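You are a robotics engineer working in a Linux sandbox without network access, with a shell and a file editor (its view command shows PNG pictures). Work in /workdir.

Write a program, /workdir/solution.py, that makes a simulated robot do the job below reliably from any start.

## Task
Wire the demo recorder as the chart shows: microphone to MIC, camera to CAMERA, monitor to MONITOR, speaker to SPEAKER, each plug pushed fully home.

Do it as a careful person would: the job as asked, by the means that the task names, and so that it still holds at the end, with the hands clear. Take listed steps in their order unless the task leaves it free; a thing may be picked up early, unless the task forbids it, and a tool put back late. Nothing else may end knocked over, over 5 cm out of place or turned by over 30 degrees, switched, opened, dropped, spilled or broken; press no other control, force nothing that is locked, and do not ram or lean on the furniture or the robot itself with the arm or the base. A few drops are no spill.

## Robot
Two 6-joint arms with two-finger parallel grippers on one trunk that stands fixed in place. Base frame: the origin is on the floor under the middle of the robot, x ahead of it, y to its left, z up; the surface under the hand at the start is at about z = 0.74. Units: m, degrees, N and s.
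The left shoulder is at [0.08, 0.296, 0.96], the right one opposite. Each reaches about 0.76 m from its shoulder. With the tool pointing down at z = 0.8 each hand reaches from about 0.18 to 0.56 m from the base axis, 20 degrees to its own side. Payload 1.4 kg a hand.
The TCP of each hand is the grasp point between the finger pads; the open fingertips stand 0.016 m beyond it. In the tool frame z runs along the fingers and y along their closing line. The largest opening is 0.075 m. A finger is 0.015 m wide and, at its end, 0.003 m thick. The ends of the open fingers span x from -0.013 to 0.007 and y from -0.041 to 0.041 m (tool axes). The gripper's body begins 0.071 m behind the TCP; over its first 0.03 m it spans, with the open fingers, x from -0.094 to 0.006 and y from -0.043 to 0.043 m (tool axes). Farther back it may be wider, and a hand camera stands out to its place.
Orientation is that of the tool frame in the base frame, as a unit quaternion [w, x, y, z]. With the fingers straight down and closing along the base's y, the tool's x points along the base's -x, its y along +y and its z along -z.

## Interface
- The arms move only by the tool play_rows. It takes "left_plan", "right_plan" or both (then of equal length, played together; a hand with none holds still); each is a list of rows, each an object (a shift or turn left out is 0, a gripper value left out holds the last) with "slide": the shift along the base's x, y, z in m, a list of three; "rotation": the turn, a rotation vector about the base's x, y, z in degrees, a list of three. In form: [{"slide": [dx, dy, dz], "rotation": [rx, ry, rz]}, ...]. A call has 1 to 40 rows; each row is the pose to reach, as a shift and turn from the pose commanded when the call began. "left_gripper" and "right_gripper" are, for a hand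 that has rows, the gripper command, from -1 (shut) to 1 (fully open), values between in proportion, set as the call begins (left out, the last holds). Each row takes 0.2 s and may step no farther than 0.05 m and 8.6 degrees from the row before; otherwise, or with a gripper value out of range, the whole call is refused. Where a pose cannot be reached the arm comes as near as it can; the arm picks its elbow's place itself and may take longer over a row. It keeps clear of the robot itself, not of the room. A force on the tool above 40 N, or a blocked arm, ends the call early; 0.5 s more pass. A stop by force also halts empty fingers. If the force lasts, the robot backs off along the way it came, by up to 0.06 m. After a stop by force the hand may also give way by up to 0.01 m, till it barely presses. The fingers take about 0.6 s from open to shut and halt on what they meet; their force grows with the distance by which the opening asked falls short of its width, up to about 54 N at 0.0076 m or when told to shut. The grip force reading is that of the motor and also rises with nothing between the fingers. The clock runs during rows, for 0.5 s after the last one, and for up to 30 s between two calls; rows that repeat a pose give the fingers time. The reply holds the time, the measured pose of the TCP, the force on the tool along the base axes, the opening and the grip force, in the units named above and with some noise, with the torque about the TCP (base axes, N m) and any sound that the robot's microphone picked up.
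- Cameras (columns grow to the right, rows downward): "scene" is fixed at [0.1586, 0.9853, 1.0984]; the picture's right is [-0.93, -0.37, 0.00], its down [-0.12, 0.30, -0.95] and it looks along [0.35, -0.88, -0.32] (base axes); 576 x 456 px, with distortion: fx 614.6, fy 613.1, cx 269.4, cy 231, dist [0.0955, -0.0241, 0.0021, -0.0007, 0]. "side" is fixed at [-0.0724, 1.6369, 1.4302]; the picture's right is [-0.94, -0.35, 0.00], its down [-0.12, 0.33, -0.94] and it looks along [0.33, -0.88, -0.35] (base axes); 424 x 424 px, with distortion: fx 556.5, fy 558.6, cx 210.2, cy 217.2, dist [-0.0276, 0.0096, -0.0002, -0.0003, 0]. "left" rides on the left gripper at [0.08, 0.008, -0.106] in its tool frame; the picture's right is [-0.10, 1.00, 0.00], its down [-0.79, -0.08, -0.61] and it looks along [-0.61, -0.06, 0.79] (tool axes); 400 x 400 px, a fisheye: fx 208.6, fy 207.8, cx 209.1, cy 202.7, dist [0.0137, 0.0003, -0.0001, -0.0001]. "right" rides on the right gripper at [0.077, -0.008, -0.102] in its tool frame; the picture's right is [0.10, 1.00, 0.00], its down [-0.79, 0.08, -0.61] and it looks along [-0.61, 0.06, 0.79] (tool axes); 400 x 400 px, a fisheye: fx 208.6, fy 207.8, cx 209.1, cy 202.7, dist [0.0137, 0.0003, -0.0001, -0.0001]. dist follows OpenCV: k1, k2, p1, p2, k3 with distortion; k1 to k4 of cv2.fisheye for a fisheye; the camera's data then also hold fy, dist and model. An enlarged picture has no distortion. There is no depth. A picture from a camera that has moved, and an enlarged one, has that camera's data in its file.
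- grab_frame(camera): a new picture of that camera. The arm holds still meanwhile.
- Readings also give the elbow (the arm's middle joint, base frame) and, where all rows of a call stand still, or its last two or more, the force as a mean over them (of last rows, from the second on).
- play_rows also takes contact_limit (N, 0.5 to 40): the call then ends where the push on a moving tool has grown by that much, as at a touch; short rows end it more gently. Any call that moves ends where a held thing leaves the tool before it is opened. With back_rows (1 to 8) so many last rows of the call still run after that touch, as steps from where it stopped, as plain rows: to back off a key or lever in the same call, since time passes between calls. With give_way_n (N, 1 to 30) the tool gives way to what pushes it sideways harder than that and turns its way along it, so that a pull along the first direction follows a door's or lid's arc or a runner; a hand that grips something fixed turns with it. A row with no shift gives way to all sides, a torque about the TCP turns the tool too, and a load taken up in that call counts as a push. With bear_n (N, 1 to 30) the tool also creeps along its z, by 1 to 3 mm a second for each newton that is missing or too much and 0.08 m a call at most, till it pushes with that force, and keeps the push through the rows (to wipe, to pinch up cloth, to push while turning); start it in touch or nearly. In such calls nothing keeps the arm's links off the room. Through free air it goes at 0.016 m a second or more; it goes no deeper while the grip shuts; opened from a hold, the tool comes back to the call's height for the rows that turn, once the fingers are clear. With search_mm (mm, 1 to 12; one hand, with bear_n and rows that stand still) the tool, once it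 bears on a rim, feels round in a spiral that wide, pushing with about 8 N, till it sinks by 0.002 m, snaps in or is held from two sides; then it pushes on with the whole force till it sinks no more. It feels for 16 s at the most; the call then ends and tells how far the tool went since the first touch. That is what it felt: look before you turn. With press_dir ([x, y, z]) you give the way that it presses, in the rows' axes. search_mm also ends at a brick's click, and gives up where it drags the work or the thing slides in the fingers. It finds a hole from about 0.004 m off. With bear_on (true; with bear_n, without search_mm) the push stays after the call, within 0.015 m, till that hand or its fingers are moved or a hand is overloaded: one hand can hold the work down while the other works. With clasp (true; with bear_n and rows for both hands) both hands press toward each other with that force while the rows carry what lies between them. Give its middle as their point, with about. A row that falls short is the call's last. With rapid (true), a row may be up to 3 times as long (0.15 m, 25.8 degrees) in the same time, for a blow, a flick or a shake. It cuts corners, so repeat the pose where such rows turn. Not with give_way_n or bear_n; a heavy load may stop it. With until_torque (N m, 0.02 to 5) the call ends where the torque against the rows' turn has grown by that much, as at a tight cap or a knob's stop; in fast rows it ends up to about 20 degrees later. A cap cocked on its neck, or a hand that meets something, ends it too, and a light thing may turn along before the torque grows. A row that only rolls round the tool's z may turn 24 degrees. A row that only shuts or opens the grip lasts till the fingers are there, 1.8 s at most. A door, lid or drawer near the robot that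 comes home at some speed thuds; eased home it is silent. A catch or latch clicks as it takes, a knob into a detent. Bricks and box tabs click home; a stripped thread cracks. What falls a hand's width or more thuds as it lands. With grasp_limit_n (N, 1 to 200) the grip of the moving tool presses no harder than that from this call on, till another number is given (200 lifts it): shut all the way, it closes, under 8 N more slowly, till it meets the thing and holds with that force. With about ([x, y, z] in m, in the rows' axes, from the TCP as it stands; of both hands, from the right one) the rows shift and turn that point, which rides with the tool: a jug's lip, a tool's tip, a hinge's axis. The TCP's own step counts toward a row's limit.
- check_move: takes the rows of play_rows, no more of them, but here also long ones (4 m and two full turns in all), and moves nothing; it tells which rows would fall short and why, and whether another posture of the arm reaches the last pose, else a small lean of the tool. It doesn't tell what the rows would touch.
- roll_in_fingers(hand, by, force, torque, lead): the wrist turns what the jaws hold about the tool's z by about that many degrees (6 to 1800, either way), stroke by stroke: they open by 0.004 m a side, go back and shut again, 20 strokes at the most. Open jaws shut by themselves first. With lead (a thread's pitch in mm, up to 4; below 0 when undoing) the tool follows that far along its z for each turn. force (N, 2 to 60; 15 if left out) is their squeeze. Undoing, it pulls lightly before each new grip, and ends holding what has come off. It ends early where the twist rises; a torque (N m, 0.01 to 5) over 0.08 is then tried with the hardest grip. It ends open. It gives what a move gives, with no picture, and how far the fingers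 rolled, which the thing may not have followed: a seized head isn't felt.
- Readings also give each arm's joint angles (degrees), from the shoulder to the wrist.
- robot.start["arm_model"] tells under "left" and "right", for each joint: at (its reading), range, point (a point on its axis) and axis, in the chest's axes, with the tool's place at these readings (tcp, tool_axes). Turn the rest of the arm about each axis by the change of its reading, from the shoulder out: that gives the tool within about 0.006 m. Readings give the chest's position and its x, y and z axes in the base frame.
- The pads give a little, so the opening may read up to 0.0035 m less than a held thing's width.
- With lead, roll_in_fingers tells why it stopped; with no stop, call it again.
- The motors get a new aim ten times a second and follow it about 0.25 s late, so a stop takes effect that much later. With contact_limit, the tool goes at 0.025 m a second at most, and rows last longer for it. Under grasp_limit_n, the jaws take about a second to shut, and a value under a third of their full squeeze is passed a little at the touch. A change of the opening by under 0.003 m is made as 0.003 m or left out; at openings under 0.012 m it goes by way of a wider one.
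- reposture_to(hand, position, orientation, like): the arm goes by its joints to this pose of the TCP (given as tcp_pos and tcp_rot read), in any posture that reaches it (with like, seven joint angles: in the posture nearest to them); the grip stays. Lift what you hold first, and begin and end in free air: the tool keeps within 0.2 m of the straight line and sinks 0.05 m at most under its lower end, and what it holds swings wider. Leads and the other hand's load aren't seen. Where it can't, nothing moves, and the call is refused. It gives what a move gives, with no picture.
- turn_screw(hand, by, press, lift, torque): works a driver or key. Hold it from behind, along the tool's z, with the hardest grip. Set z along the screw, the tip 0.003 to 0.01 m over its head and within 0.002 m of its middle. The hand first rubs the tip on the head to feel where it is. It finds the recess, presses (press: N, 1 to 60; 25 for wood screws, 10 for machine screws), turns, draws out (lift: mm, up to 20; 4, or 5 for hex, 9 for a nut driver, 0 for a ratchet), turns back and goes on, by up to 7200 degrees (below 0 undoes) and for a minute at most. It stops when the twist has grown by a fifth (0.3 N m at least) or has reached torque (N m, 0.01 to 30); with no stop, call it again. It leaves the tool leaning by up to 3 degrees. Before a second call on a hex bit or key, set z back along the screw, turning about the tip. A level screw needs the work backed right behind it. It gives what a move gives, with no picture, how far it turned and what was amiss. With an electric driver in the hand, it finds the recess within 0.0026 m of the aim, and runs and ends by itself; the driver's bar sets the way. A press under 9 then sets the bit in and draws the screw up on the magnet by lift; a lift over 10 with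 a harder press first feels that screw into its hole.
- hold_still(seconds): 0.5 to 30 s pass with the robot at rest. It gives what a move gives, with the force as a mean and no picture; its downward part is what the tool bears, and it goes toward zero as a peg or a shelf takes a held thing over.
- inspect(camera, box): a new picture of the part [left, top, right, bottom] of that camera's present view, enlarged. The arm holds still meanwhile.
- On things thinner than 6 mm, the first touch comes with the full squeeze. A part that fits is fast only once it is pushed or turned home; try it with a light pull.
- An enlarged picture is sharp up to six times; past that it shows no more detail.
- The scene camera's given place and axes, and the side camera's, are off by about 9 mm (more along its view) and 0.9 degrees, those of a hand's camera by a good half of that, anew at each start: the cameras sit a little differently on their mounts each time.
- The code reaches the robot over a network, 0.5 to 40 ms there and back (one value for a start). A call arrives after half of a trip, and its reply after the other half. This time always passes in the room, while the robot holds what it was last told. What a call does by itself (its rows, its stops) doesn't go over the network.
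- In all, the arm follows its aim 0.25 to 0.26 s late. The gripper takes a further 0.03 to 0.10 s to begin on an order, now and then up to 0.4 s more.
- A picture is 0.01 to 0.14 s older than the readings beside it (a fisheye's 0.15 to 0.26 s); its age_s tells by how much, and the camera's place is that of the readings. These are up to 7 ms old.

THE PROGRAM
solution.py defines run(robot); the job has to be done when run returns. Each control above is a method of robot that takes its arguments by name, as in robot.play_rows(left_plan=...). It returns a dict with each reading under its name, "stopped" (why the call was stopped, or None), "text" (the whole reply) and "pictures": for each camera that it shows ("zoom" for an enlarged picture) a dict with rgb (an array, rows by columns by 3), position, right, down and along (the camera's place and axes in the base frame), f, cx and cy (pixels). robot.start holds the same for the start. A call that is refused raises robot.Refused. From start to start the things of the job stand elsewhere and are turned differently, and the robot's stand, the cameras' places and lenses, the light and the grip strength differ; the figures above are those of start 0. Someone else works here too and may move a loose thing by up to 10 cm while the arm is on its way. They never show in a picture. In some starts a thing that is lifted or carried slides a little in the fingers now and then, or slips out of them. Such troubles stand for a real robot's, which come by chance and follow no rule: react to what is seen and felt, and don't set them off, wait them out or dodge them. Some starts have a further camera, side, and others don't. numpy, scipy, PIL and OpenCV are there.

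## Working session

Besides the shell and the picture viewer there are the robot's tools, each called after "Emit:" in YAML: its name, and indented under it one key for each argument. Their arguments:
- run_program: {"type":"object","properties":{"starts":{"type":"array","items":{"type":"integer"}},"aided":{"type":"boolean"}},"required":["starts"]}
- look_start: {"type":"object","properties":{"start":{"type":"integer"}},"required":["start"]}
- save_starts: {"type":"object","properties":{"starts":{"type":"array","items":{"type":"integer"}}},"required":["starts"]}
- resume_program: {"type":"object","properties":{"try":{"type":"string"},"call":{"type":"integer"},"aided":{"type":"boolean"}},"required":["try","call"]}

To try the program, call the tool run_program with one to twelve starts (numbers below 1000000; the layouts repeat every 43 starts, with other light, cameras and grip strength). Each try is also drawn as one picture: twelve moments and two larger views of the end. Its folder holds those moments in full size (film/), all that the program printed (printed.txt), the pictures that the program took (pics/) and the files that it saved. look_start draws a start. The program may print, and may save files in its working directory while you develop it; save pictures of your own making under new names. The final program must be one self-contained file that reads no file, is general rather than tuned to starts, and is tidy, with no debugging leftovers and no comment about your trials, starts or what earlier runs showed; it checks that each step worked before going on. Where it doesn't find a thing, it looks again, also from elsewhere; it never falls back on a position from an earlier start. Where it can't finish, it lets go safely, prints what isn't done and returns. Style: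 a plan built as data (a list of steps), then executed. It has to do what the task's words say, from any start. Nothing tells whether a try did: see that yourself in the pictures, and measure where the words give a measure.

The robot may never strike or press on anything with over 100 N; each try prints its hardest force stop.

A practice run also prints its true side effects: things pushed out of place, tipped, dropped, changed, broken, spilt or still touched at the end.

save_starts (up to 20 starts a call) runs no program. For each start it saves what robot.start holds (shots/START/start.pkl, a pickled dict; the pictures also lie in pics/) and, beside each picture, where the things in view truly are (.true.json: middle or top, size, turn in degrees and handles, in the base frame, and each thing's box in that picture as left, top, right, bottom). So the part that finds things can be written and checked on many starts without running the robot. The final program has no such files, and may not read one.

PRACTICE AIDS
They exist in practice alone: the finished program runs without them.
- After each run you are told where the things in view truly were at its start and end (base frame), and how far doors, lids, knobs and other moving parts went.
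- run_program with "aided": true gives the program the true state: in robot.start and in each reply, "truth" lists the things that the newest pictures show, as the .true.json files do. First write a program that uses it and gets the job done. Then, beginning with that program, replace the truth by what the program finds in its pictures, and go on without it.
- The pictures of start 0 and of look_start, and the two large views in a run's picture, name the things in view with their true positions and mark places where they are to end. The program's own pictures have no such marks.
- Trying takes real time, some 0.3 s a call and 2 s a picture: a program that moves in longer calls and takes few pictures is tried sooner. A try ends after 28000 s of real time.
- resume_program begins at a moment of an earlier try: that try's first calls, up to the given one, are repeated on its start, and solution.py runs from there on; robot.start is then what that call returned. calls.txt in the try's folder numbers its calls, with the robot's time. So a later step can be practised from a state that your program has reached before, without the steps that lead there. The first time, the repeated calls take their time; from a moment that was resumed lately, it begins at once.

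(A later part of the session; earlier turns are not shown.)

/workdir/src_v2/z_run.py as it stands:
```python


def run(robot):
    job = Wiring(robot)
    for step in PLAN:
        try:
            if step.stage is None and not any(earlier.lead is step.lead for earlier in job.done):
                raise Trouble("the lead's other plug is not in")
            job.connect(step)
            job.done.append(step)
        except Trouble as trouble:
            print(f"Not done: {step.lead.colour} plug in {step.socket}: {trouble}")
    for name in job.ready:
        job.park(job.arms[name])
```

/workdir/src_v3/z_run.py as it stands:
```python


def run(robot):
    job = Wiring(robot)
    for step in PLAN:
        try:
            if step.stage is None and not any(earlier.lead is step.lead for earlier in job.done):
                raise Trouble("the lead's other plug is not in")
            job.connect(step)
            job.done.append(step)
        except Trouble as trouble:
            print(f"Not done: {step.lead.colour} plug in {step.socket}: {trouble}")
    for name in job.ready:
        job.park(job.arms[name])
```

```bash
cd /workdir && wc -l src/*.py && cat src/a_geometry.py
```

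```text
  207 src/a_geometry.py
  152 src/b_panels.py
  350 src/c_arm.py
  178 src/d_plugs.py
  541 src/e_job.py
   15 src/z_run.py
 1443 total
"""Wires the demo recorder: four leads, eight plugs, each pushed home by the nearer arm.

All planning is done in the row frame: its origin lies on the bench under the middle of the recorder's
panel, x points into the devices, y to the left and z up. Lengths are in metres, headings in degrees.
Each arm learns where it truly is in that frame from the lettering on the panels.
"""
import functools
import itertools
from collections import Counter, namedtuple
from contextlib import suppress

import cv2
import numpy as np
from PIL import Image, ImageDraw, ImageFont
from scipy.spatial.transform import Rotation

BENCH_HEIGHT = 0.74
SOCKET_HEIGHT = 0.04
BENCH_EDGE, BENCH_SIDE = -0.205, 0.6
# Boxes round the devices: their cases, the microphone, camera, monitor and speaker on them, and the chart behind.
FIXTURES = [((0, 0.125), (-0.298, 0.293), (0, 0.069)), ((0.068, 0.12), (0.238, 0.272), (0, 0.26)),
            ((0.052, 0.145), (0.14, 0.192), (0, 0.18)), ((0.055, 0.125), (-0.295, -0.115), (0, 0.15)),
            ((0.15, 0.35), (-0.25, 0.25), (0, 0.28))]
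DEG = np.pi / 180


class Trouble(Exception):
    """A step did not work out."""


class Cramped(Trouble):
    """A cable lies where the fingers have to go."""


class Missed(Trouble):
    """The plug is still well held, but has not found its socket."""


# ---------------------------------------------------------------- geometry

def pose(position=(0, 0, 0), turn=(0, 0, 0)):
    """Rigid transform from a position and a rotation vector or matrix."""
    result = np.eye(4)
    turn = np.asarray(turn, float)
    result[:3, :3] = turn if turn.ndim == 2 else cv2.Rodrigues(turn)[0]
    result[:3, 3] = position
    return result


def inverse(frame):
    return pose(-frame[:3, 3] @ frame[:3, :3], frame[:3, :3].T)


def apply(frame, points):
    return np.asarray(points) @ frame[:3, :3].T + frame[:3, 3]


def gap(goal, now):
    """Shift and rotation vector that lead from one pose to another, in their common axes."""
    return np.r_[goal[:3, 3] - now[:3, 3], Rotation.from_matrix(goal[:3, :3] @ now[:3, :3].T).as_rotvec()]


def level(x, y, z, heading):
    return pose((x, y, z), (0, 0, heading * DEG))


def heading_of(frame):
    return np.arctan2(frame[1, 0], frame[0, 0]) / DEG


def wrap(degrees):
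    return (degrees + 180) % 360 - 180


def unit(vectors):
    return vectors / np.linalg.norm(vectors, axis=-1, keepdims=True)


def corners(xs, ys, zs):
    return np.array([(x, y, z) for x in xs for y in ys for z in zs], float)


def distance_to(boxes, points):
    """Least distance from the points to the boxes, below zero inside one."""
    boxes = np.asarray(boxes)
    outside = np.maximum(boxes[..., 0] - points[:, None], points[:, None] - boxes[..., 1])
    return (np.linalg.norm(np.maximum(outside, 0), axis=2) + np.minimum(outside.max(2), 0)).min()


def fit(residual, prior, covariance, start=None, outlier=3.0, rounds=8):
    """Robust Gauss-Newton fit of whitened residuals under a Gaussian prior: estimate and its covariance."""
    root = np.linalg.cholesky(covariance)
    now = np.zeros(len(prior)) if start is None else np.linalg.solve(root, start - prior)
    for turn in range(rounds):
        error = residual(prior + root @ now)
        slope = np.array([residual(prior + root @ now + 1e-3 * column) - error for column in root.T]).T / 1e-3
        weight = 1 / (1 + (error / max(outlier, 2.5 * np.median(np.abs(error)))) ** 2)
        normal = slope.T @ (weight[:, None] * slope) + np.eye(len(prior))
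        step = np.linalg.solve(normal, slope.T @ (weight * error) + now)
        now -= step
        if step @ normal @ step < 0.02:
            break
    return prior + root @ now, root @ np.linalg.inv(normal) @ root.T


class View:
    """A picture with its lens; `read` is the camera's pose as reported, `frame` the best known one."""

    def __init__(self, picture):
        self.rgb = np.asarray(picture["rgb"], np.float32)
        left, _, right = np.linalg.svd(np.array([picture["right"], picture["down"], picture["along"]], float).T)
        self.read = self.frame = pose(picture["position"], left @ right)
        self.focal = np.array([picture["f"], picture.get("fy", picture["f"])])
        self.centre = np.array([picture["cx"], picture["cy"]]) - 0.5
        self.size = np.array(self.rgb.shape[1::-1])
        self.model = picture.get("model")
        self.dist = picture.get("dist")

    def local(self, points):
        return (np.asarray(points) - self.frame[:3, 3]) @ self.frame[:3, :3]

    def pixels(self, local):
        k = self.dist
        if self.model == "fisheye":
            radius = np.hypot(local[..., 0], local[..., 1]) + 1e-12
            angle = np.arctan2(radius, local[..., 2])
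            bent = angle * np.polyval([k[3], k[2], k[1], k[0], 1], np.minimum(angle, 1.6) ** 2)
            flat = local[..., :2] * (bent / radius)[..., None]
        else:
            flat = local[..., :2] / np.maximum(local[..., 2:], 1e-4)
            if self.model:
                flat = flat * np.polyval([k[4], k[1], k[0], 1], np.minimum((flat ** 2).sum(-1), 1))[..., None]
        return flat * self.focal + self.centre

    def project(self, points):
        return self.pixels(self.local(points))

    def sees(self, points, margin=3):
        pixels = self.project(points)
        inside = ((pixels > margin) & (pixels < self.size - 1 - margin)).all(-1)
        if self.model == "fisheye":
            inside &= np.linalg.norm(pixels - self.size / 2, axis=-1) < 0.52 * self.size[0]
        return inside

    def sample(self, points, image=None):
        pixels = np.float32(self.project(points))
        return cv2.remap(self.rgb if image is None else image, pixels[..., 0], pixels[..., 1], cv2.INTER_LINEAR)

    def cover(self, solids):
        """Mask of the pixels that these convex solids (arrays of corner points) cover."""
        mask = np.zeros(self.rgb.shape[:2], np.uint8)
        for solid in solids:
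            local = self.local(solid)
            if self.model != "fisheye":
                local = local[local[:, 2] > 0.005]
            if len(local) > 2:
                outline = cv2.convexHull(np.int32(np.clip(self.pixels(local), -3000, 3000) * 8))
                cv2.fillConvexPoly(mask, outline, 1, shift=3)
        return mask > 0


class Chain:
    """Kinematics of one arm as its motors see it; joint angles in radians."""

    def __init__(self, model, chest):
        self.used = [k for k, axis in enumerate(model["axis"]) if np.any(axis)]
        self.rest = np.array(model["at"])[self.used] * DEG
        self.limits = np.array(model["range"])[self.used] * DEG
        self.points = apply(chest, model["point"])[self.used]
        self.axes = unit(np.array(model["axis"])[self.used]) @ chest[:3, :3].T
        left, _, right = np.linalg.svd(np.array(model["tool_axes"]).T)
        self.tool = chest @ pose(model["tcp"], left @ right)

    def forward(self, joints):
        """Pose of the tool, and a point on each joint's axis with its direction."""
        frame, points, axes = np.eye(4), [], []
        for point, axis, angle in zip(self.points, self.axes, joints - self.rest):
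            points.append(frame[:3, :3] @ point + frame[:3, 3])
            axes.append(frame[:3, :3] @ axis)
            turn = cv2.Rodrigues(axis * angle)[0]
            frame = frame @ pose(point - turn @ point, turn)
        return frame @ self.tool, np.array(points), np.array(axes)

    def solve(self, goal, joints):
        """Joint angles nearest to the goal, and by how much (m) they miss it."""
        for _ in range(40):
            tool, points, axes = self.forward(joints)
            error = gap(goal, tool) * [1, 1, 1, 0.2, 0.2, 0.2]
            if np.linalg.norm(error) < 2e-5:
                break
            slope = np.vstack([np.cross(axes, tool[:3, 3] - points).T, 0.2 * axes.T])
            step = np.linalg.solve(slope.T @ slope + (2e-5 + error @ error) * np.eye(6), slope.T @ error)
            moved = np.clip(joints + step / max(1, np.abs(step).max() / 0.4), *self.limits.T)
            if np.abs(moved - joints).max() < 2e-5:
                break
            joints = moved
        return joints, np.linalg.norm(error)

    def load(self, joints):
        """Rough torque of gravity on each joint."""
        tool, points, axes = self.forward(joints)
        masses = ((1, points[1:3].mean(0), 1.2), (2, points[2:4].mean(0), 1.0), (3, points[4], 0.4),
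                  (4, points[5], 0.35), (5, apply(tool, (-0.035, 0, -0.1)), 0.7))
        torque = np.zeros(6)
        for last, place, mass in masses:
            torque[:last + 1] += 9.81 * mass * np.cross(place - points, axes)[:last + 1, 2]
        return torque
```

```bash
cd /workdir && cat src/c_arm.py
```

```text
# ---------------------------------------------------------------- an arm, its camera and its calibration

FULL_OPENING = 0.075
TILT = 32
# The grip frame sits where the fingertips hold a plug, x along the plug; the tool leans forward over it.
TOOL_IN_GRIP = pose(turn=(0, -TILT * DEG, 0)) @ pose(turn=np.diag([-1.0, 1, -1])) @ pose((0, 0, -0.012))
GRIP_IN_TOOL = inverse(TOOL_IN_GRIP)
FRICTION = np.array([0.37, 0.38, 0.36, 0.63, 0.63, 0.6]) * DEG
FRICTION_PER_LOAD = 0.1 * DEG
STIFFNESS = np.array([80, 80, 80, 10, 10, 10])
STAND_TOP = ((-0.3, 0.155), (-0.425, 0.425), (0, 0.83))
FINGERTIP = np.array([0.005, 0.0015, 0.016])

# Calibration: stand (shift, turn), joint offsets, joint sag, camera mount (shift, turn), play (shift, turn).
STAND, OFFSETS, SAG, MOUNT, PLAY = (slice(k, k + 6) for k in range(0, 30, 6))
CALIBRATION_MEAN = np.r_[np.zeros(12), np.array([0, 0.04, 0.04, 0.6, 0.3, 0]) * DEG, np.zeros(12)]
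CALIBRATION_SPREAD = np.r_[0.03, 0.03, 0.008, np.array([1.0, 1.2, 4]) * DEG,
                           np.array([0.1, 1.5, 1.5, 2.5, 2.5, 2.5]) * DEG,
                           np.array([0.01, 0.08, 0.08, 0.4, 0.7, 0.01]) * DEG,
                           0.005, 0.005, 0.01, np.full(3, 0.55 * DEG),
                           np.full(3, 0.0008), np.full(3, 0.25 * DEG)]


def grip_pose(x, y, z, heading, pitch=0, roll=0):
    """A pose of the grip frame; a positive pitch lifts its nose."""
    return pose((x, y, z), Rotation.from_euler("ZYX", (heading, -pitch, roll), degrees=True).as_matrix())


def hand_solids(opening, margin):
    """Convex solids, in the tool frame, that enclose the fingers and the gripper's body."""
    inner = opening / 2 - margin
    sections = ((0.016 + margin, -0.0055, 0.0065, 0.003), (-0.023, -0.043, 0.007, 0.016),
                (-0.037, -0.062, 0.007, 0.022), (-0.048, -0.095, 0.007, 0.026), (-0.07, -0.095, 0.007, 0.03))
    rings = [corners((front - margin, back + margin), (inner, inner + thickness + 2 * margin), (z,))
             for z, front, back, thickness in sections]
    fingers = [np.vstack(pair) * (1, side, 1) for side in (1, -1) for pair in zip(rings, rings[1:])]
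    slices = np.linspace(-0.06, 0.06, 5)
    return fingers + [corners((-0.094, 0.012 + margin), ys, (-0.2, -0.062 + margin)) for ys in zip(slices, slices[1:])]


@functools.lru_cache(None)
def hand_points(opening):
    """Points all over the hand, its wrist and its camera, in the tool frame."""
    solids = hand_solids(opening, 0.0)[:8] + [corners((-0.094, 0.006), (-0.045, 0.045), (-0.1, -0.062)),
                                              corners((-0.08, -0.008), (-0.036, 0.036), (-0.24, -0.1)),
                                              corners((0.065, 0.1), (-0.025, 0.025), (-0.125, -0.09))]
    shares = np.linspace(0, 1, 5)[:, None, None, None]
    points = [(solid[:, None] * shares + solid * (1 - shares)).reshape(-1, 3) for solid in solids]
    points = np.vstack(points)
    return points[np.unique(np.round(points / 0.008), axis=0, return_index=True)[1]]


def find_fingertip(view, tool, opening, side):
    """Pixel of one fingertip in an enlarged picture that shows it against the bench, or None."""
    tip = apply(tool, (FINGERTIP + (0, opening / 2, 0)) * (1, side, 1))
    outward = unit(view.project(tip + 0.01 * tool[:3, 2]) - view.project(tip))
    image = cv2.GaussianBlur(view.rgb, (0, 0), 1.2)
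    reach = np.dstack(np.meshgrid(*map(np.arange, view.size))) @ outward
    bench = np.median(image[reach > np.percentile(reach, 70), 0])
    dark = cv2.morphologyEx(np.uint8(image[..., 0] < 0.62 * bench), cv2.MORPH_OPEN, np.ones((3, 3)))
    count, labels = cv2.connectedComponents(dark)
    sizes = np.bincount(labels[reach < np.percentile(reach, 25)], minlength=count)[1:]
    if not sizes.size or not 0.03 < (labels == 1 + sizes.argmax()).mean() < 0.6:
        return None
    finger = labels == 1 + sizes.argmax()
    millimetre = view.focal[0] * 0.001 / view.local(tip)[2]
    end = reach[finger].max()
    nose = np.argwhere(finger & (reach > end - 1.5 * millimetre))[:, ::-1]
    if nose.min() < 3 or nose.max() > view.size[0] - 4 or np.ptp(nose[:, 0]) > 7 * millimetre:
        return None
    middle = nose.mean(0)
    return middle + outward * (end - middle @ outward)


class Arm:
    """One arm: where it truly is in the row frame, how to get it somewhere, and what its camera sees."""

    def __init__(self, robot, readings, name, obstacles):
        self.robot, self.readings, self.name, self.obstacles = robot, readings, name, obstacles
        self.side = 1 if name == "left" else -1
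        self.chain = Chain(readings["arm_model"][name],
                           pose(readings["chest position"], np.array(readings["chest axes"]).T))
        self.row = np.eye(4)
        self.state, self.covariance = CALIBRATION_MEAN.copy(), np.diag(CALIBRATION_SPREAD ** 2)
        self.camera = inverse(self.tool_read) @ View(readings["pictures"][name]).read
        self.aim, self.lead, self.sag = self.joints, np.zeros(6), np.zeros(6)
        self.heard_snap = False

    # -- readings

    def reading(self, what):
        return np.array(self.readings[f"{self.name}_{what}"], float)

    @property
    def opening(self):
        return float(self.reading("width"))

    @property
    def tool_read(self):
        return pose(self.reading("tcp_pos"), Rotation.from_quat(np.roll(self.reading("tcp_rot"), -1)).as_matrix())

    @property
    def joints(self):
        return self.chain.solve(self.tool_read, self.reading("joint angles")[self.chain.used] * DEG)[0]

    @property
    def grip(self):
        """True pose of the grip frame."""
        return self.model(self.joints)(self.state) @ GRIP_IN_TOOL

    # -- calibration

    def model(self, joints):
        """The true pose of the tool at these joint readings, as a function of the calibration."""
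        load, shoulder = self.chain.load(joints), pose(self.chain.points[0])
        before, after = inverse(self.row) @ shoulder, inverse(shoulder)

        def tool(state):
            bent = self.chain.forward(joints + state[OFFSETS] + state[SAG] * load)[0]
            return before @ pose(*state[STAND].reshape(2, 3)) @ after @ bent @ pose(*state[PLAY].reshape(2, 3))
        return tool

    def mount(self, state):
        """Pose of the camera in the tool frame."""
        return self.camera @ pose(*state[MOUNT].reshape(2, 3))

    def camera_model(self, view):
        joints = self.chain.solve(view.read @ inverse(self.camera), self.joints)[0]
        tool = self.model(joints)
        return lambda state: tool(state) @ self.mount(state)

    def forget_play(self, before):
        """After a move the play in the joints has settled anew, the more so the longer the move was."""
        step = gap(self.tool_read, before)
        keep = np.ones(len(self.state))
        keep[PLAY] = 0.93 * np.exp(-np.linalg.norm(step[:3]) / 0.15 - np.linalg.norm(step[3:]) / 0.7)
        self.state = self.state * keep
        self.covariance = self.covariance * np.outer(keep, keep) + np.diag((1 - keep ** 2) * CALIBRATION_SPREAD ** 2)

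    def register(self, views, search=0.005, least=4):
        """Refines the calibration on the lettering in pictures taken from one place; True if enough was seen."""
        camera, state = self.camera_model(views[0]), self.state.copy()
        for view in views:
            view.frame = camera(state)
        hidden = [self.hidden(view, 0.0) for view in views]
        if search > 0.008:
            state[:3] -= self.row[:3, :3] @ common_shift(views[0], search, hidden[0])[1]
        for radius in (0.012, 0.007, 0.004) if search > 0.008 else (search,):
            for view in views:
                view.frame = camera(state)
            found = [one for view, mask in zip(views, hidden) for one in sight_marks(view, radius, mask)]
            if len(found) < least:
                break
            state, covariance = fit(lambda trial: sighting_errors(camera(trial), found).ravel(),
                                    self.state, self.covariance, state)
        agreed = (np.linalg.norm(sighting_errors(camera(state), found), axis=1) < 3).sum() if found else 0
        good = agreed >= max(least, 0.6 * len(found))
        if good:
            self.state, self.covariance = state, covariance
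        for view in views:
            view.frame = camera(self.state)
        return good

    def grip_under_load(self, search):
        """Pose of the grip while it pushes and the arm bends, from a picture; None if too little is seen."""
        saved = self.state, self.covariance.copy()
        self.covariance[PLAY, PLAY] += np.diag(np.r_[np.full(3, 0.005), np.full(3, 1.5 * DEG)] ** 2)
        seen = self.register([self.look()], search)
        grip = self.grip if seen else None
        self.state, self.covariance = saved
        return grip

    def calibrate_fingertips(self):
        """Refines the camera's mount on the two open fingertips; True if both were seen where they can be."""
        found = []
        for side in (1, -1):
            tip = (FINGERTIP + (0, self.opening / 2, 0)) * (1, side, 1)
            view = self.zoom(apply(self.grip @ TOOL_IN_GRIP, tip), 0.024)
            pixel = find_fingertip(view, view.frame @ inverse(self.mount(self.state)), self.opening, side)
            if pixel is None:
                return False
            found.append(Sighting(tip, unit(np.r_[(pixel - view.centre) / view.focal, 1]), 0.002))
        state, covariance = fit(lambda trial: sighting_errors(self.mount(trial), found).ravel(),
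                                self.state, self.covariance, outlier=100)
        change = (state - self.state)[MOUNT]
        if change @ np.linalg.solve(self.covariance[MOUNT, MOUNT], change) > 30:
            return False
        self.state, self.covariance = state, covariance
        return True

    # -- pictures

    def placed(self, picture):
        view = View(picture)
        view.frame = self.camera_model(view)(self.state)
        return view

    def look(self):
        return self.placed(self.robot.grab_frame(camera=self.name)["pictures"][self.name])

    def zoom(self, point, radius):
        """An enlarged picture of a ball about a point."""
        lens = View(self.readings["pictures"][self.name])
        lens.frame = self.grip @ TOOL_IN_GRIP @ self.mount(self.state)
        half = np.clip(lens.focal[0] * radius / np.linalg.norm(lens.local(point)), 24, 120)
        x, y = np.clip(lens.project(point), half + 1, lens.size - half - 1)
        box = [int(round(edge)) for edge in (x - half, y - half, x + half, y + half)]
        return self.placed(self.robot.inspect(camera=self.name, box=box)["pictures"]["zoom"])

    def hidden(self, view, margin):
        """Mask of the pixels that the hand itself covers in its own picture."""
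        tool = view.frame @ inverse(self.mount(self.state))
        return view.cover(apply(tool, solid) for solid in hand_solids(self.opening, margin))

    # -- motion

    def joints_for(self, grip, near=None):
        """Joint readings at which the grip truly has this pose, and by how much (m) they miss it."""
        joints = self.joints if near is None else near
        for _ in range(2):
            error = inverse(self.model(joints)(self.state) @ inverse(self.chain.forward(joints)[0]))
            joints, miss = self.chain.solve(error @ grip @ TOOL_IN_GRIP, joints)
        return joints, miss

    def command(self, call, **arguments):
        before = self.tool_read
        reply = call(**arguments)
        self.readings.update({key: value for key, value in reply.items() if key != "pictures"})
        self.forget_play(before)
        return reply

    def play(self, rows, opening=None, **options):
        if opening is not None:
            options[f"{self.name}_gripper"] = float(np.clip(2 * opening / FULL_OPENING - 1, -1, 1))
        plan = [{"slide": row[:3].tolist(), "rotation": (row[3:] / DEG).tolist()} for row in rows]
        return self.command(self.robot.play_rows, **{f"{self.name}_plan": plan}, **options)

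    def follow(self, targets, rest=2, **options):
        """Sends the motors through these aims (joint angles), with what the arm sags added."""
        aims = [self.chain.forward(self.aim)[0]]
        for target in targets:
            before, self.aim = self.aim, target + self.sag
            step = gap(self.chain.forward(self.aim)[0], aims[-1])
            parts = int(max(np.linalg.norm(step[:3]) / 0.042, np.linalg.norm(step[3:]) / (7.8 * DEG))) + 1
            aims += [self.chain.forward(aim)[0] for aim in np.linspace(before, self.aim, parts + 1)[1:]]
        aims += aims[-1:] * rest
        while len(aims) > 1:
            count = next((k for k in range(2, len(aims)) if k > 40
                          or np.linalg.norm(gap(aims[k], aims[0])[3:]) > 150 * DEG), len(aims))
            reply = self.play([gap(goal, aims[0]) for goal in aims[1:count]], **options)
            self.heard_snap |= "snap" in reply["text"]
            if reply["stopped"] or "out of reach" in reply["text"]:
                self.aim, self.lead = self.joints, np.zeros(6)
                raise Trouble(f"the {self.name} arm was stopped: {reply['stopped'] or 'out of reach'}")
            aims = aims[count - 1:]

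    def led(self, path):
        """Aims for a list of joint readings: each joint is led by its friction in the way that it moves."""
        anchor, aims = self.joints, []
        friction = FRICTION + FRICTION_PER_LOAD * np.abs(self.chain.load(path[-1]))
        for joints in path:
            moving = np.abs(joints - anchor) > 0.08 * DEG
            self.lead = np.where(moving, np.sign(joints - anchor) * friction, self.lead)
            anchor = np.where(moving, joints, anchor)
            aims.append(anchor + self.lead)
        return aims

    def drive(self, path, touching=False, **options):
        """Follows a list of joint readings; where it ends in free air, it notes how much the arm sags there."""
        self.follow(self.led(path), **options)
        if not touching and np.abs(self.joints - path[-1]).max() < 3 * DEG:
            self.sag = self.sag + 0.85 * (path[-1] - self.joints)

    def strain(self, point, force):
        """How far the aim has to lie beyond the joints for this force (row frame) at a point of the hand."""
        _, points, axes = self.chain.forward(self.joints)
        to_read = self.tool_read @ GRIP_IN_TOOL @ inverse(self.grip)
        return np.cross(axes, apply(to_read, point) - points) @ to_read[:3, :3] @ force / STIFFNESS

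    def relax(self):
        self.follow([self.joints])
        self.lead = np.zeros(6)

    def azimuth(self, point):
        """The heading from the shoulder to a point."""
        aside = np.asarray(point)[:2] - apply(inverse(self.row), self.chain.points[0])[:2]
        return np.arctan2(aside[1], aside[0]) / DEG

    def numbers(self, grip):
        """The arguments of grip_pose for a pose, with the heading that lies within the wrist's half turn."""
        heading, dip, roll = Rotation.from_matrix(grip[:3, :3]).as_euler("ZYX", degrees=True)
        ahead = self.azimuth(grip[:3, 3])
        return np.r_[grip[:3, 3], ahead + wrap(heading - ahead), -dip, roll]

    def clearance(self, grip, opening):
        """Distance from the hand to the devices and the plugs in them."""
        return distance_to(self.obstacles, apply(grip @ TOOL_IN_GRIP, hand_points(round(opening, 3))))

    def reach(self, grip, near=None, spare=0.0):
        """Joint readings for a pose, or None if the arm can't take it with so much (m) to spare."""
        joints, miss = self.joints_for(grip, near)
        tool = self.chain.forward(joints)[0]
        camera = apply(tool, self.camera[:3, 3])
        free = min(distance_to([STAND_TOP], camera[None]) - 0.033, distance_to([STAND_TOP], tool[None, :3, 3]) - 0.055,
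                   np.linalg.norm((camera - self.chain.points[0])[:2]) - 0.09,
                   0.3 * (np.minimum(joints - self.chain.limits[:, 0], self.chain.limits[:, 1] - joints).min() - DEG),
                   0.1 * (joints[2] - 20 * DEG))
        return joints if miss < 0.0005 and free > spare else None

    def route(self, goals, stride=0.024, margin=0.012):
        """Joint readings along straight lines through these poses, eased at the end; None if the way is not free."""
        stops, opening = [self.numbers(self.grip)], self.opening
        margin = min(margin, *(self.clearance(grip, opening) - 0.002 for grip in (self.grip, goals[-1])))
        for goal in map(self.numbers, goals):
            length = max(np.linalg.norm((goal - stops[-1])[:3]), 0.27 * DEG * np.linalg.norm((goal - stops[-1])[3:]))
            stops += list(np.linspace(stops[-1], goal, int(length / stride) + 2)[1:])
        if length > 0.008:
            stops[-1:] = [stops[-2] + share * (stops[-1] - stops[-2]) for share in (0.6, 0.9, 1)]
        path = [self.joints]
        for stop in stops[1:]:
            grip = grip_pose(*stop)
            path.append(self.reach(grip, path[-1], -0.002) if self.clearance(grip, opening) > margin else None)
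            if path[-1] is None:
                return None
        return path[1:]

    def go(self, *goals, stride=0.024, **options):
        path = self.route(goals, stride)
        if path is None:
            raise Trouble("the way is not free")
        self.drive(path, **options)

    def travel(self, goal, **options):
        """Goes to a pose by way of the free air over the bench."""
        start, end = self.numbers(self.grip), self.numbers(goal)
        middle = (start + end) / 2
        for height, vias in [(height, vias) for height in (0.075, 0.11, 0.16) for vias in
                             ([], [np.r_[-0.13, middle[1:4], -20, 0]], [np.r_[-0.08, middle[1:4], -10, 0]],
                              [np.r_[-0.13, start[1:4], -20, 0], np.r_[-0.13, end[1:4], -20, 0]])]:
            stops = [np.r_[stop[:2], max(stop[2], height), stop[3:]] for stop in (start, *vias, end)]
            path = self.route([grip_pose(*stop) for stop in stops[int(start[2] >= height):]]
                              + [goal] * int(end[2] < height))
            if path is not None:
                return self.drive(path, **options)
        raise Trouble("no way leads there")

    def set_opening(self, opening, **options):
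        self.play([np.zeros(6)] * 4, opening, **options)
```

```bash
cd /workdir && cat src/d_plugs.py src/z_run.py
```

```text
# ---------------------------------------------------------------- the plugs and how they are seen

# A plug's frame sits in the middle of its body, x toward the pin. Sections are (width, height).
# A pin that has sunk deeper than `entry` is in its socket, not on the rim.
Lead = namedtuple("Lead", "colour body pin pin_length entry")
RED = Lead("red", (0.0147, 0.0147), (0.0063, 0.0063), 0.030, 0.0028)
GREY = Lead("grey", (0.021, 0.012), (0.014, 0.0045), 0.009, 0.0011)
BLACK = Lead("black", (0.021, 0.012), (0.014, 0.0045), 0.009, 0.0011)
GREEN = Lead("green", (0.012, 0.012), (0.0035, 0.0035), 0.014, 0.0018)
BODY_END, RELIEF_END = 0.016, -0.026
EDGE_KERNEL = np.float32([[1, 2, 3, 4, 5, 0, -5, -4, -3, -2, -1]]) / 15


def ring(x, width, height):
    """Points round a cross-section: a circle, or a rectangle with rounded corners."""
    angle = np.arange(24) * 15 * DEG + 7.5 * DEG
    round_part = np.c_[np.cos(angle), np.sin(angle)]
    radius = width / 2 if width == height else 0.0016
    return np.c_[np.full(24, x), np.sign(round_part) * (np.array([width, height]) / 2 - radius) + radius * round_part]


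def plug_solids(lead):
    """Body, strain relief and pin, as convex solids."""
    tip, blunt = BODY_END + lead.pin_length, np.array(lead.pin) - 0.4 * lead.pin[1]
    edge = 0.0003 if lead.body[0] == lead.body[1] else 0.0011
    return (np.vstack([ring(end * (BODY_END - inset), *(np.array(lead.body) - 2 * (edge - inset)))
                       for end in (1, -1) for inset in (0, edge)]),
            np.vstack([ring(RELIEF_END, 0.0055, 0.0055), ring(-BODY_END, 0.008, 0.008)]),
            np.vstack([ring(BODY_END, *lead.pin), ring(tip - 0.3 * lead.pin[1], *lead.pin), ring(tip, *blunt)]))


def ramp(values, low, high):
    return np.float32(np.clip((values - low) / (high - low), 0, 1))


def tones_of(view):
    return np.log(cv2.GaussianBlur(view.rgb, (0, 0), 1.0 if view.model is None else 0.5) + 10)


def likeness(view, lead, hidden):
    """Per pixel, from 0 to 1: how much it looks like this lead's plastic, and how little like the bench."""
    tones = tones_of(view)
    free = tones[~hidden & (view.rgb.sum(2) > 150)][::7]
    warmth = np.where(abs(free[:, 0] - free[:, 1] - 0.12) < 0.22, free[:, 0] - free[:, 2], -1)
    wood = np.median(free[warmth >= np.percentile(warmth, 75) - 0.08], axis=0)
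    red, green, blue = (tones - wood).transpose(2, 0, 1)
    neutral = ramp(blue - red, 0.06, 0.26)
    plain = ramp(abs(red - green), 0.5, 0.3)
    plastic = {"red": ramp(red - green + 0.7 * np.maximum(blue - green, 0), 0.12, 0.42),
               "green": ramp(green - red, 0.15, 0.45),
               "grey": neutral * plain * ramp(green, -0.95, -0.7),
               "black": ramp(red, -0.55, -1.0) * plain}[lead.colour]
    return plastic, np.max([plastic, neutral, ramp(red, -0.55, -0.9)], axis=0)


def outline(view, solids, plug, hidden):
    """Points of the plug (in its frame) on its silhouette, their outward normals in the picture, and their solids."""
    shapes = [np.float32(view.project(apply(plug, solid))) for solid in solids]
    hulls = [cv2.convexHull(shape, returnPoints=False)[:, 0] for shape in shapes]
    spacing = 0.0012 * view.focal[0] / np.linalg.norm(view.local(plug[:3, 3]))
    found = []
    for part, (solid, shape, hull) in enumerate(zip(solids, shapes, hulls)):
        closed = np.r_[hull, hull[0]]
        run = np.r_[0, np.cumsum(np.linalg.norm(np.diff(shape[closed], axis=0), axis=1))]
        for place in np.arange(spacing / 2, run[-1], spacing):
            edge = np.searchsorted(run, place) - 1
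            share = (place - run[edge]) / (run[edge + 1] - run[edge])
            first, second = closed[edge:edge + 2]
            pixel = shape[first] + share * (shape[second] - shape[first])
            normal = unit((shape[second] - shape[first])[::-1] * (1, -1))
            normal *= np.sign(normal @ (pixel - shape.mean(0)))
            beyond = pixel + 0.7 * spacing * normal
            if not (0 <= beyond.min() and (beyond < view.size - 1).all()) or hidden[int(beyond[1]), int(beyond[0])]:
                continue
            if all(cv2.pointPolygonTest(shapes[other][hulls[other]], beyond.tolist(), False) < 0
                   for other in range(len(solids)) if other != part):
                found.append((solid[first] + share * (solid[second] - solid[first]), normal, part))
    return [np.array(column) for column in zip(*found)] if len(found) > 8 else None


def fit_plug(view, lead, guess, spread, hidden, reaches=(0.005, 0.003, 0.0015, 0.001)):
    """Fits a plug's silhouette to a picture: its pose, and the share of the silhouette that was found there."""
    images, solids = (*likeness(view, lead, hidden), tones_of(view)), plug_solids(lead)
    step = 0.0002 * view.focal[0] / np.linalg.norm(view.local(guess[:3, 3]))
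    state, agreed, prior = np.zeros(7), 0, np.diag(np.r_[spread, step] ** 2)
    for reach in reaches:
        edge = outline(view, solids, guess @ pose(state[:3], state[3:6]), hidden)
        if edge is None:
            return guess, 0
        points, normals, parts = edge

        def pixels(trial):
            return view.project(apply(guess @ pose(trial[:3], trial[3:6]), points)) + trial[6] * normals

        offsets = np.arange(-int(reach / 0.0002) - 5, int(reach / 0.0002) + 6) * step
        lines = np.float32(pixels(state)[:, None] + offsets[:, None] * normals[:, None])
        plastic, foreign, tones = (cv2.filter2D(cv2.remap(image, lines[..., 0], lines[..., 1], cv2.INTER_LINEAR,
                                                          borderMode=cv2.BORDER_REPLICATE), -1, EDGE_KERNEL)[:, 5:-5]
                                   for image in images)
        contrast = np.abs(tones).max(2)
        drops = 0.65 * np.where(parts[:, None] == 2, foreign, plastic) + 0.55 * contrast / (contrast + 0.15)
        offsets = offsets[5:-5]
        best = (drops * (1 - 0.3 * (offsets / offsets[-1]) ** 2)).argmax(1)
        near = np.maximum(drops, 0) ** 2 * (abs(offsets - offsets[best][:, None]) < 2.5 * step) + 1e-9
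        seen = pixels(state) + (near @ offsets / near.sum(1))[:, None] * normals
        weight = ramp(drops.max(1), 0.12, 0.5) * np.where(parts == 2, 0.6, 1)

        def errors(trial):
            return ((pixels(trial) - seen) * normals).sum(1) / (1.5 * step)

        state = fit(lambda trial: errors(trial) * weight, np.zeros(7), prior, state, 2.0, 4)[0]
        agreed = np.mean(((abs(errors(state)) < 2.2) * (weight > 0.25))[parts < 2]) if (parts < 2).any() else 0
    return guess @ pose(state[:3], state[3:6]), agreed


def resting(lead, x, y, heading, pitch=0, roll=0):
    """The pose of a plug that touches the bench in this attitude."""
    plug = grip_pose(x, y, 0, heading, pitch, roll)
    return pose((0, 0, -apply(plug, np.vstack(plug_solids(lead)))[:, 2].min())) @ plug


def fit_lying(view, lead, guess, spread, hidden, dips=()):
    """Fits a plug on the bench. A flat one may stand on its narrow side, and a bent cable may dip a plug's nose."""
    place = *guess[:2, 3], heading_of(guess)
    best = fit_plug(view, lead, resting(lead, *place), spread, hidden)
    if best[1] > 0.85:
        return best
    loose = np.maximum(spread, (0, 0, 0.0015, 8 * DEG, 5 * DEG, 0))
    fits = [fit_plug(view, lead, resting(lead, *place, -dip), loose, hidden) for dip in dips]
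    if lead.body[0] != lead.body[1]:
        fits.append(fit_plug(view, lead, resting(lead, *place, 0, 90), spread[[0, 2, 1, 3, 5, 4]], hidden))
    return max([best] + [other for other in fits if other[1] > best[1] + 0.1], key=lambda result: result[1])


def plastic_on(view, lead, hidden, frame, xs, ys):
    """Map of this lead's plastic on a patch of a frame's xy plane, in steps of 1 mm; one half where it is hidden."""
    x, y = np.mgrid[slice(*xs, 0.001), slice(*ys, 0.001)]
    points = apply(frame, np.dstack([x, y, 0 * x]))
    shown = view.sees(points) & (view.sample(points, np.float32(hidden)) == 0)
    return np.where(shown, view.sample(points, likeness(view, lead, hidden)[0]), 0.5)


def streaks(mask):
    """Those blots of a map that are long enough to be pieces of a lead."""
    _, labels, stats, _ = cv2.connectedComponentsWithStats(np.uint8(mask))
    return mask & (stats[:, 2:4].max(1) > 45)[labels]


def spot_plugs(view, lead, hidden):
    """Likely poses of this lead's plugs on the bench, with their scores, best first."""
    step, half = 0.001, 30
    x, y = np.mgrid[-0.22:0.22:step, -0.22:0.22:step]
    plane = np.dstack([x + view.frame[0, 3], y + view.frame[1, 3], np.full_like(x, lead.body[1] / 2)])
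    steep = unit(view.frame[:3, 3] - plane)[..., 2] > 0.5
    shown = np.float32(view.sees(plane) & steep & (view.sample(plane, np.float32(hidden)) == 0))
    plastic, foreign = (view.sample(plane, image) * shown for image in likeness(view, lead, hidden))
    foreign = np.maximum(0.4 * (1 - shown), 0.5 * (foreign + plastic))
    offsets = np.dstack(np.mgrid[-half:half + 1, -half:half + 1] * step)
    scores = []
    for heading in range(0, 360, 10):
        ahead, aside = (offsets @ level(0, 0, 0, heading)[:2, :2]).transpose(2, 0, 1)
        aside = abs(aside) - lead.body[0] / 2
        body = (abs(ahead) < BODY_END) & (aside < 0)
        relief = (ahead < -BODY_END) & (ahead > RELIEF_END - 0.003) & (aside < 0.003 - lead.body[0] / 2)
        around = (abs(ahead) < 0.027) & (aside < 0.009) & (aside > 0.003)
        around |= (abs(abs(ahead) - 0.023) < 0.004) & (aside > 0.006 - lead.body[0] / 2) & (aside < 0.003) & (ahead < 0)
        around |= (abs(ahead - (0.028 if lead is GREY else 0.023)) < 0.004) & (aside < 0.003)
        scores.append(cv2.filter2D(plastic, -1, np.float32(0.85 * body / body.sum() + 0.15 * relief / relief.sum()))
                      - cv2.filter2D(foreign, -1, np.float32(around / around.sum())))
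    on_top = (plane[..., 0] > BENCH_EDGE + 0.003) & (abs(plane[..., 1]) < BENCH_SIDE - 0.003)
    best, turn, found = np.max(scores, axis=0) * on_top, np.argmax(scores, axis=0), []
    while best.max() > 0.4 and len(found) < 4:
        at = np.unravel_index(best.argmax(), best.shape)
        found.append((best[at], level(*plane[at], 10 * turn[at])))
        best[np.linalg.norm(plane - plane[at], axis=2) < 0.04] = 0
    return found


def run(robot):
    job, troubles = Wiring(robot), {}
    for step in PLAN + PLAN:
        if step not in job.done:
            try:
                job.connect(step)
            except Trouble as trouble:
                troubles[step] = trouble
    for name in job.ready:
        job.park(job.arms[name])
    for step in PLAN:
        if step not in job.done:
            print(f"Not done: {step.lead.colour} plug in {step.socket}: {troubles[step]}")
```

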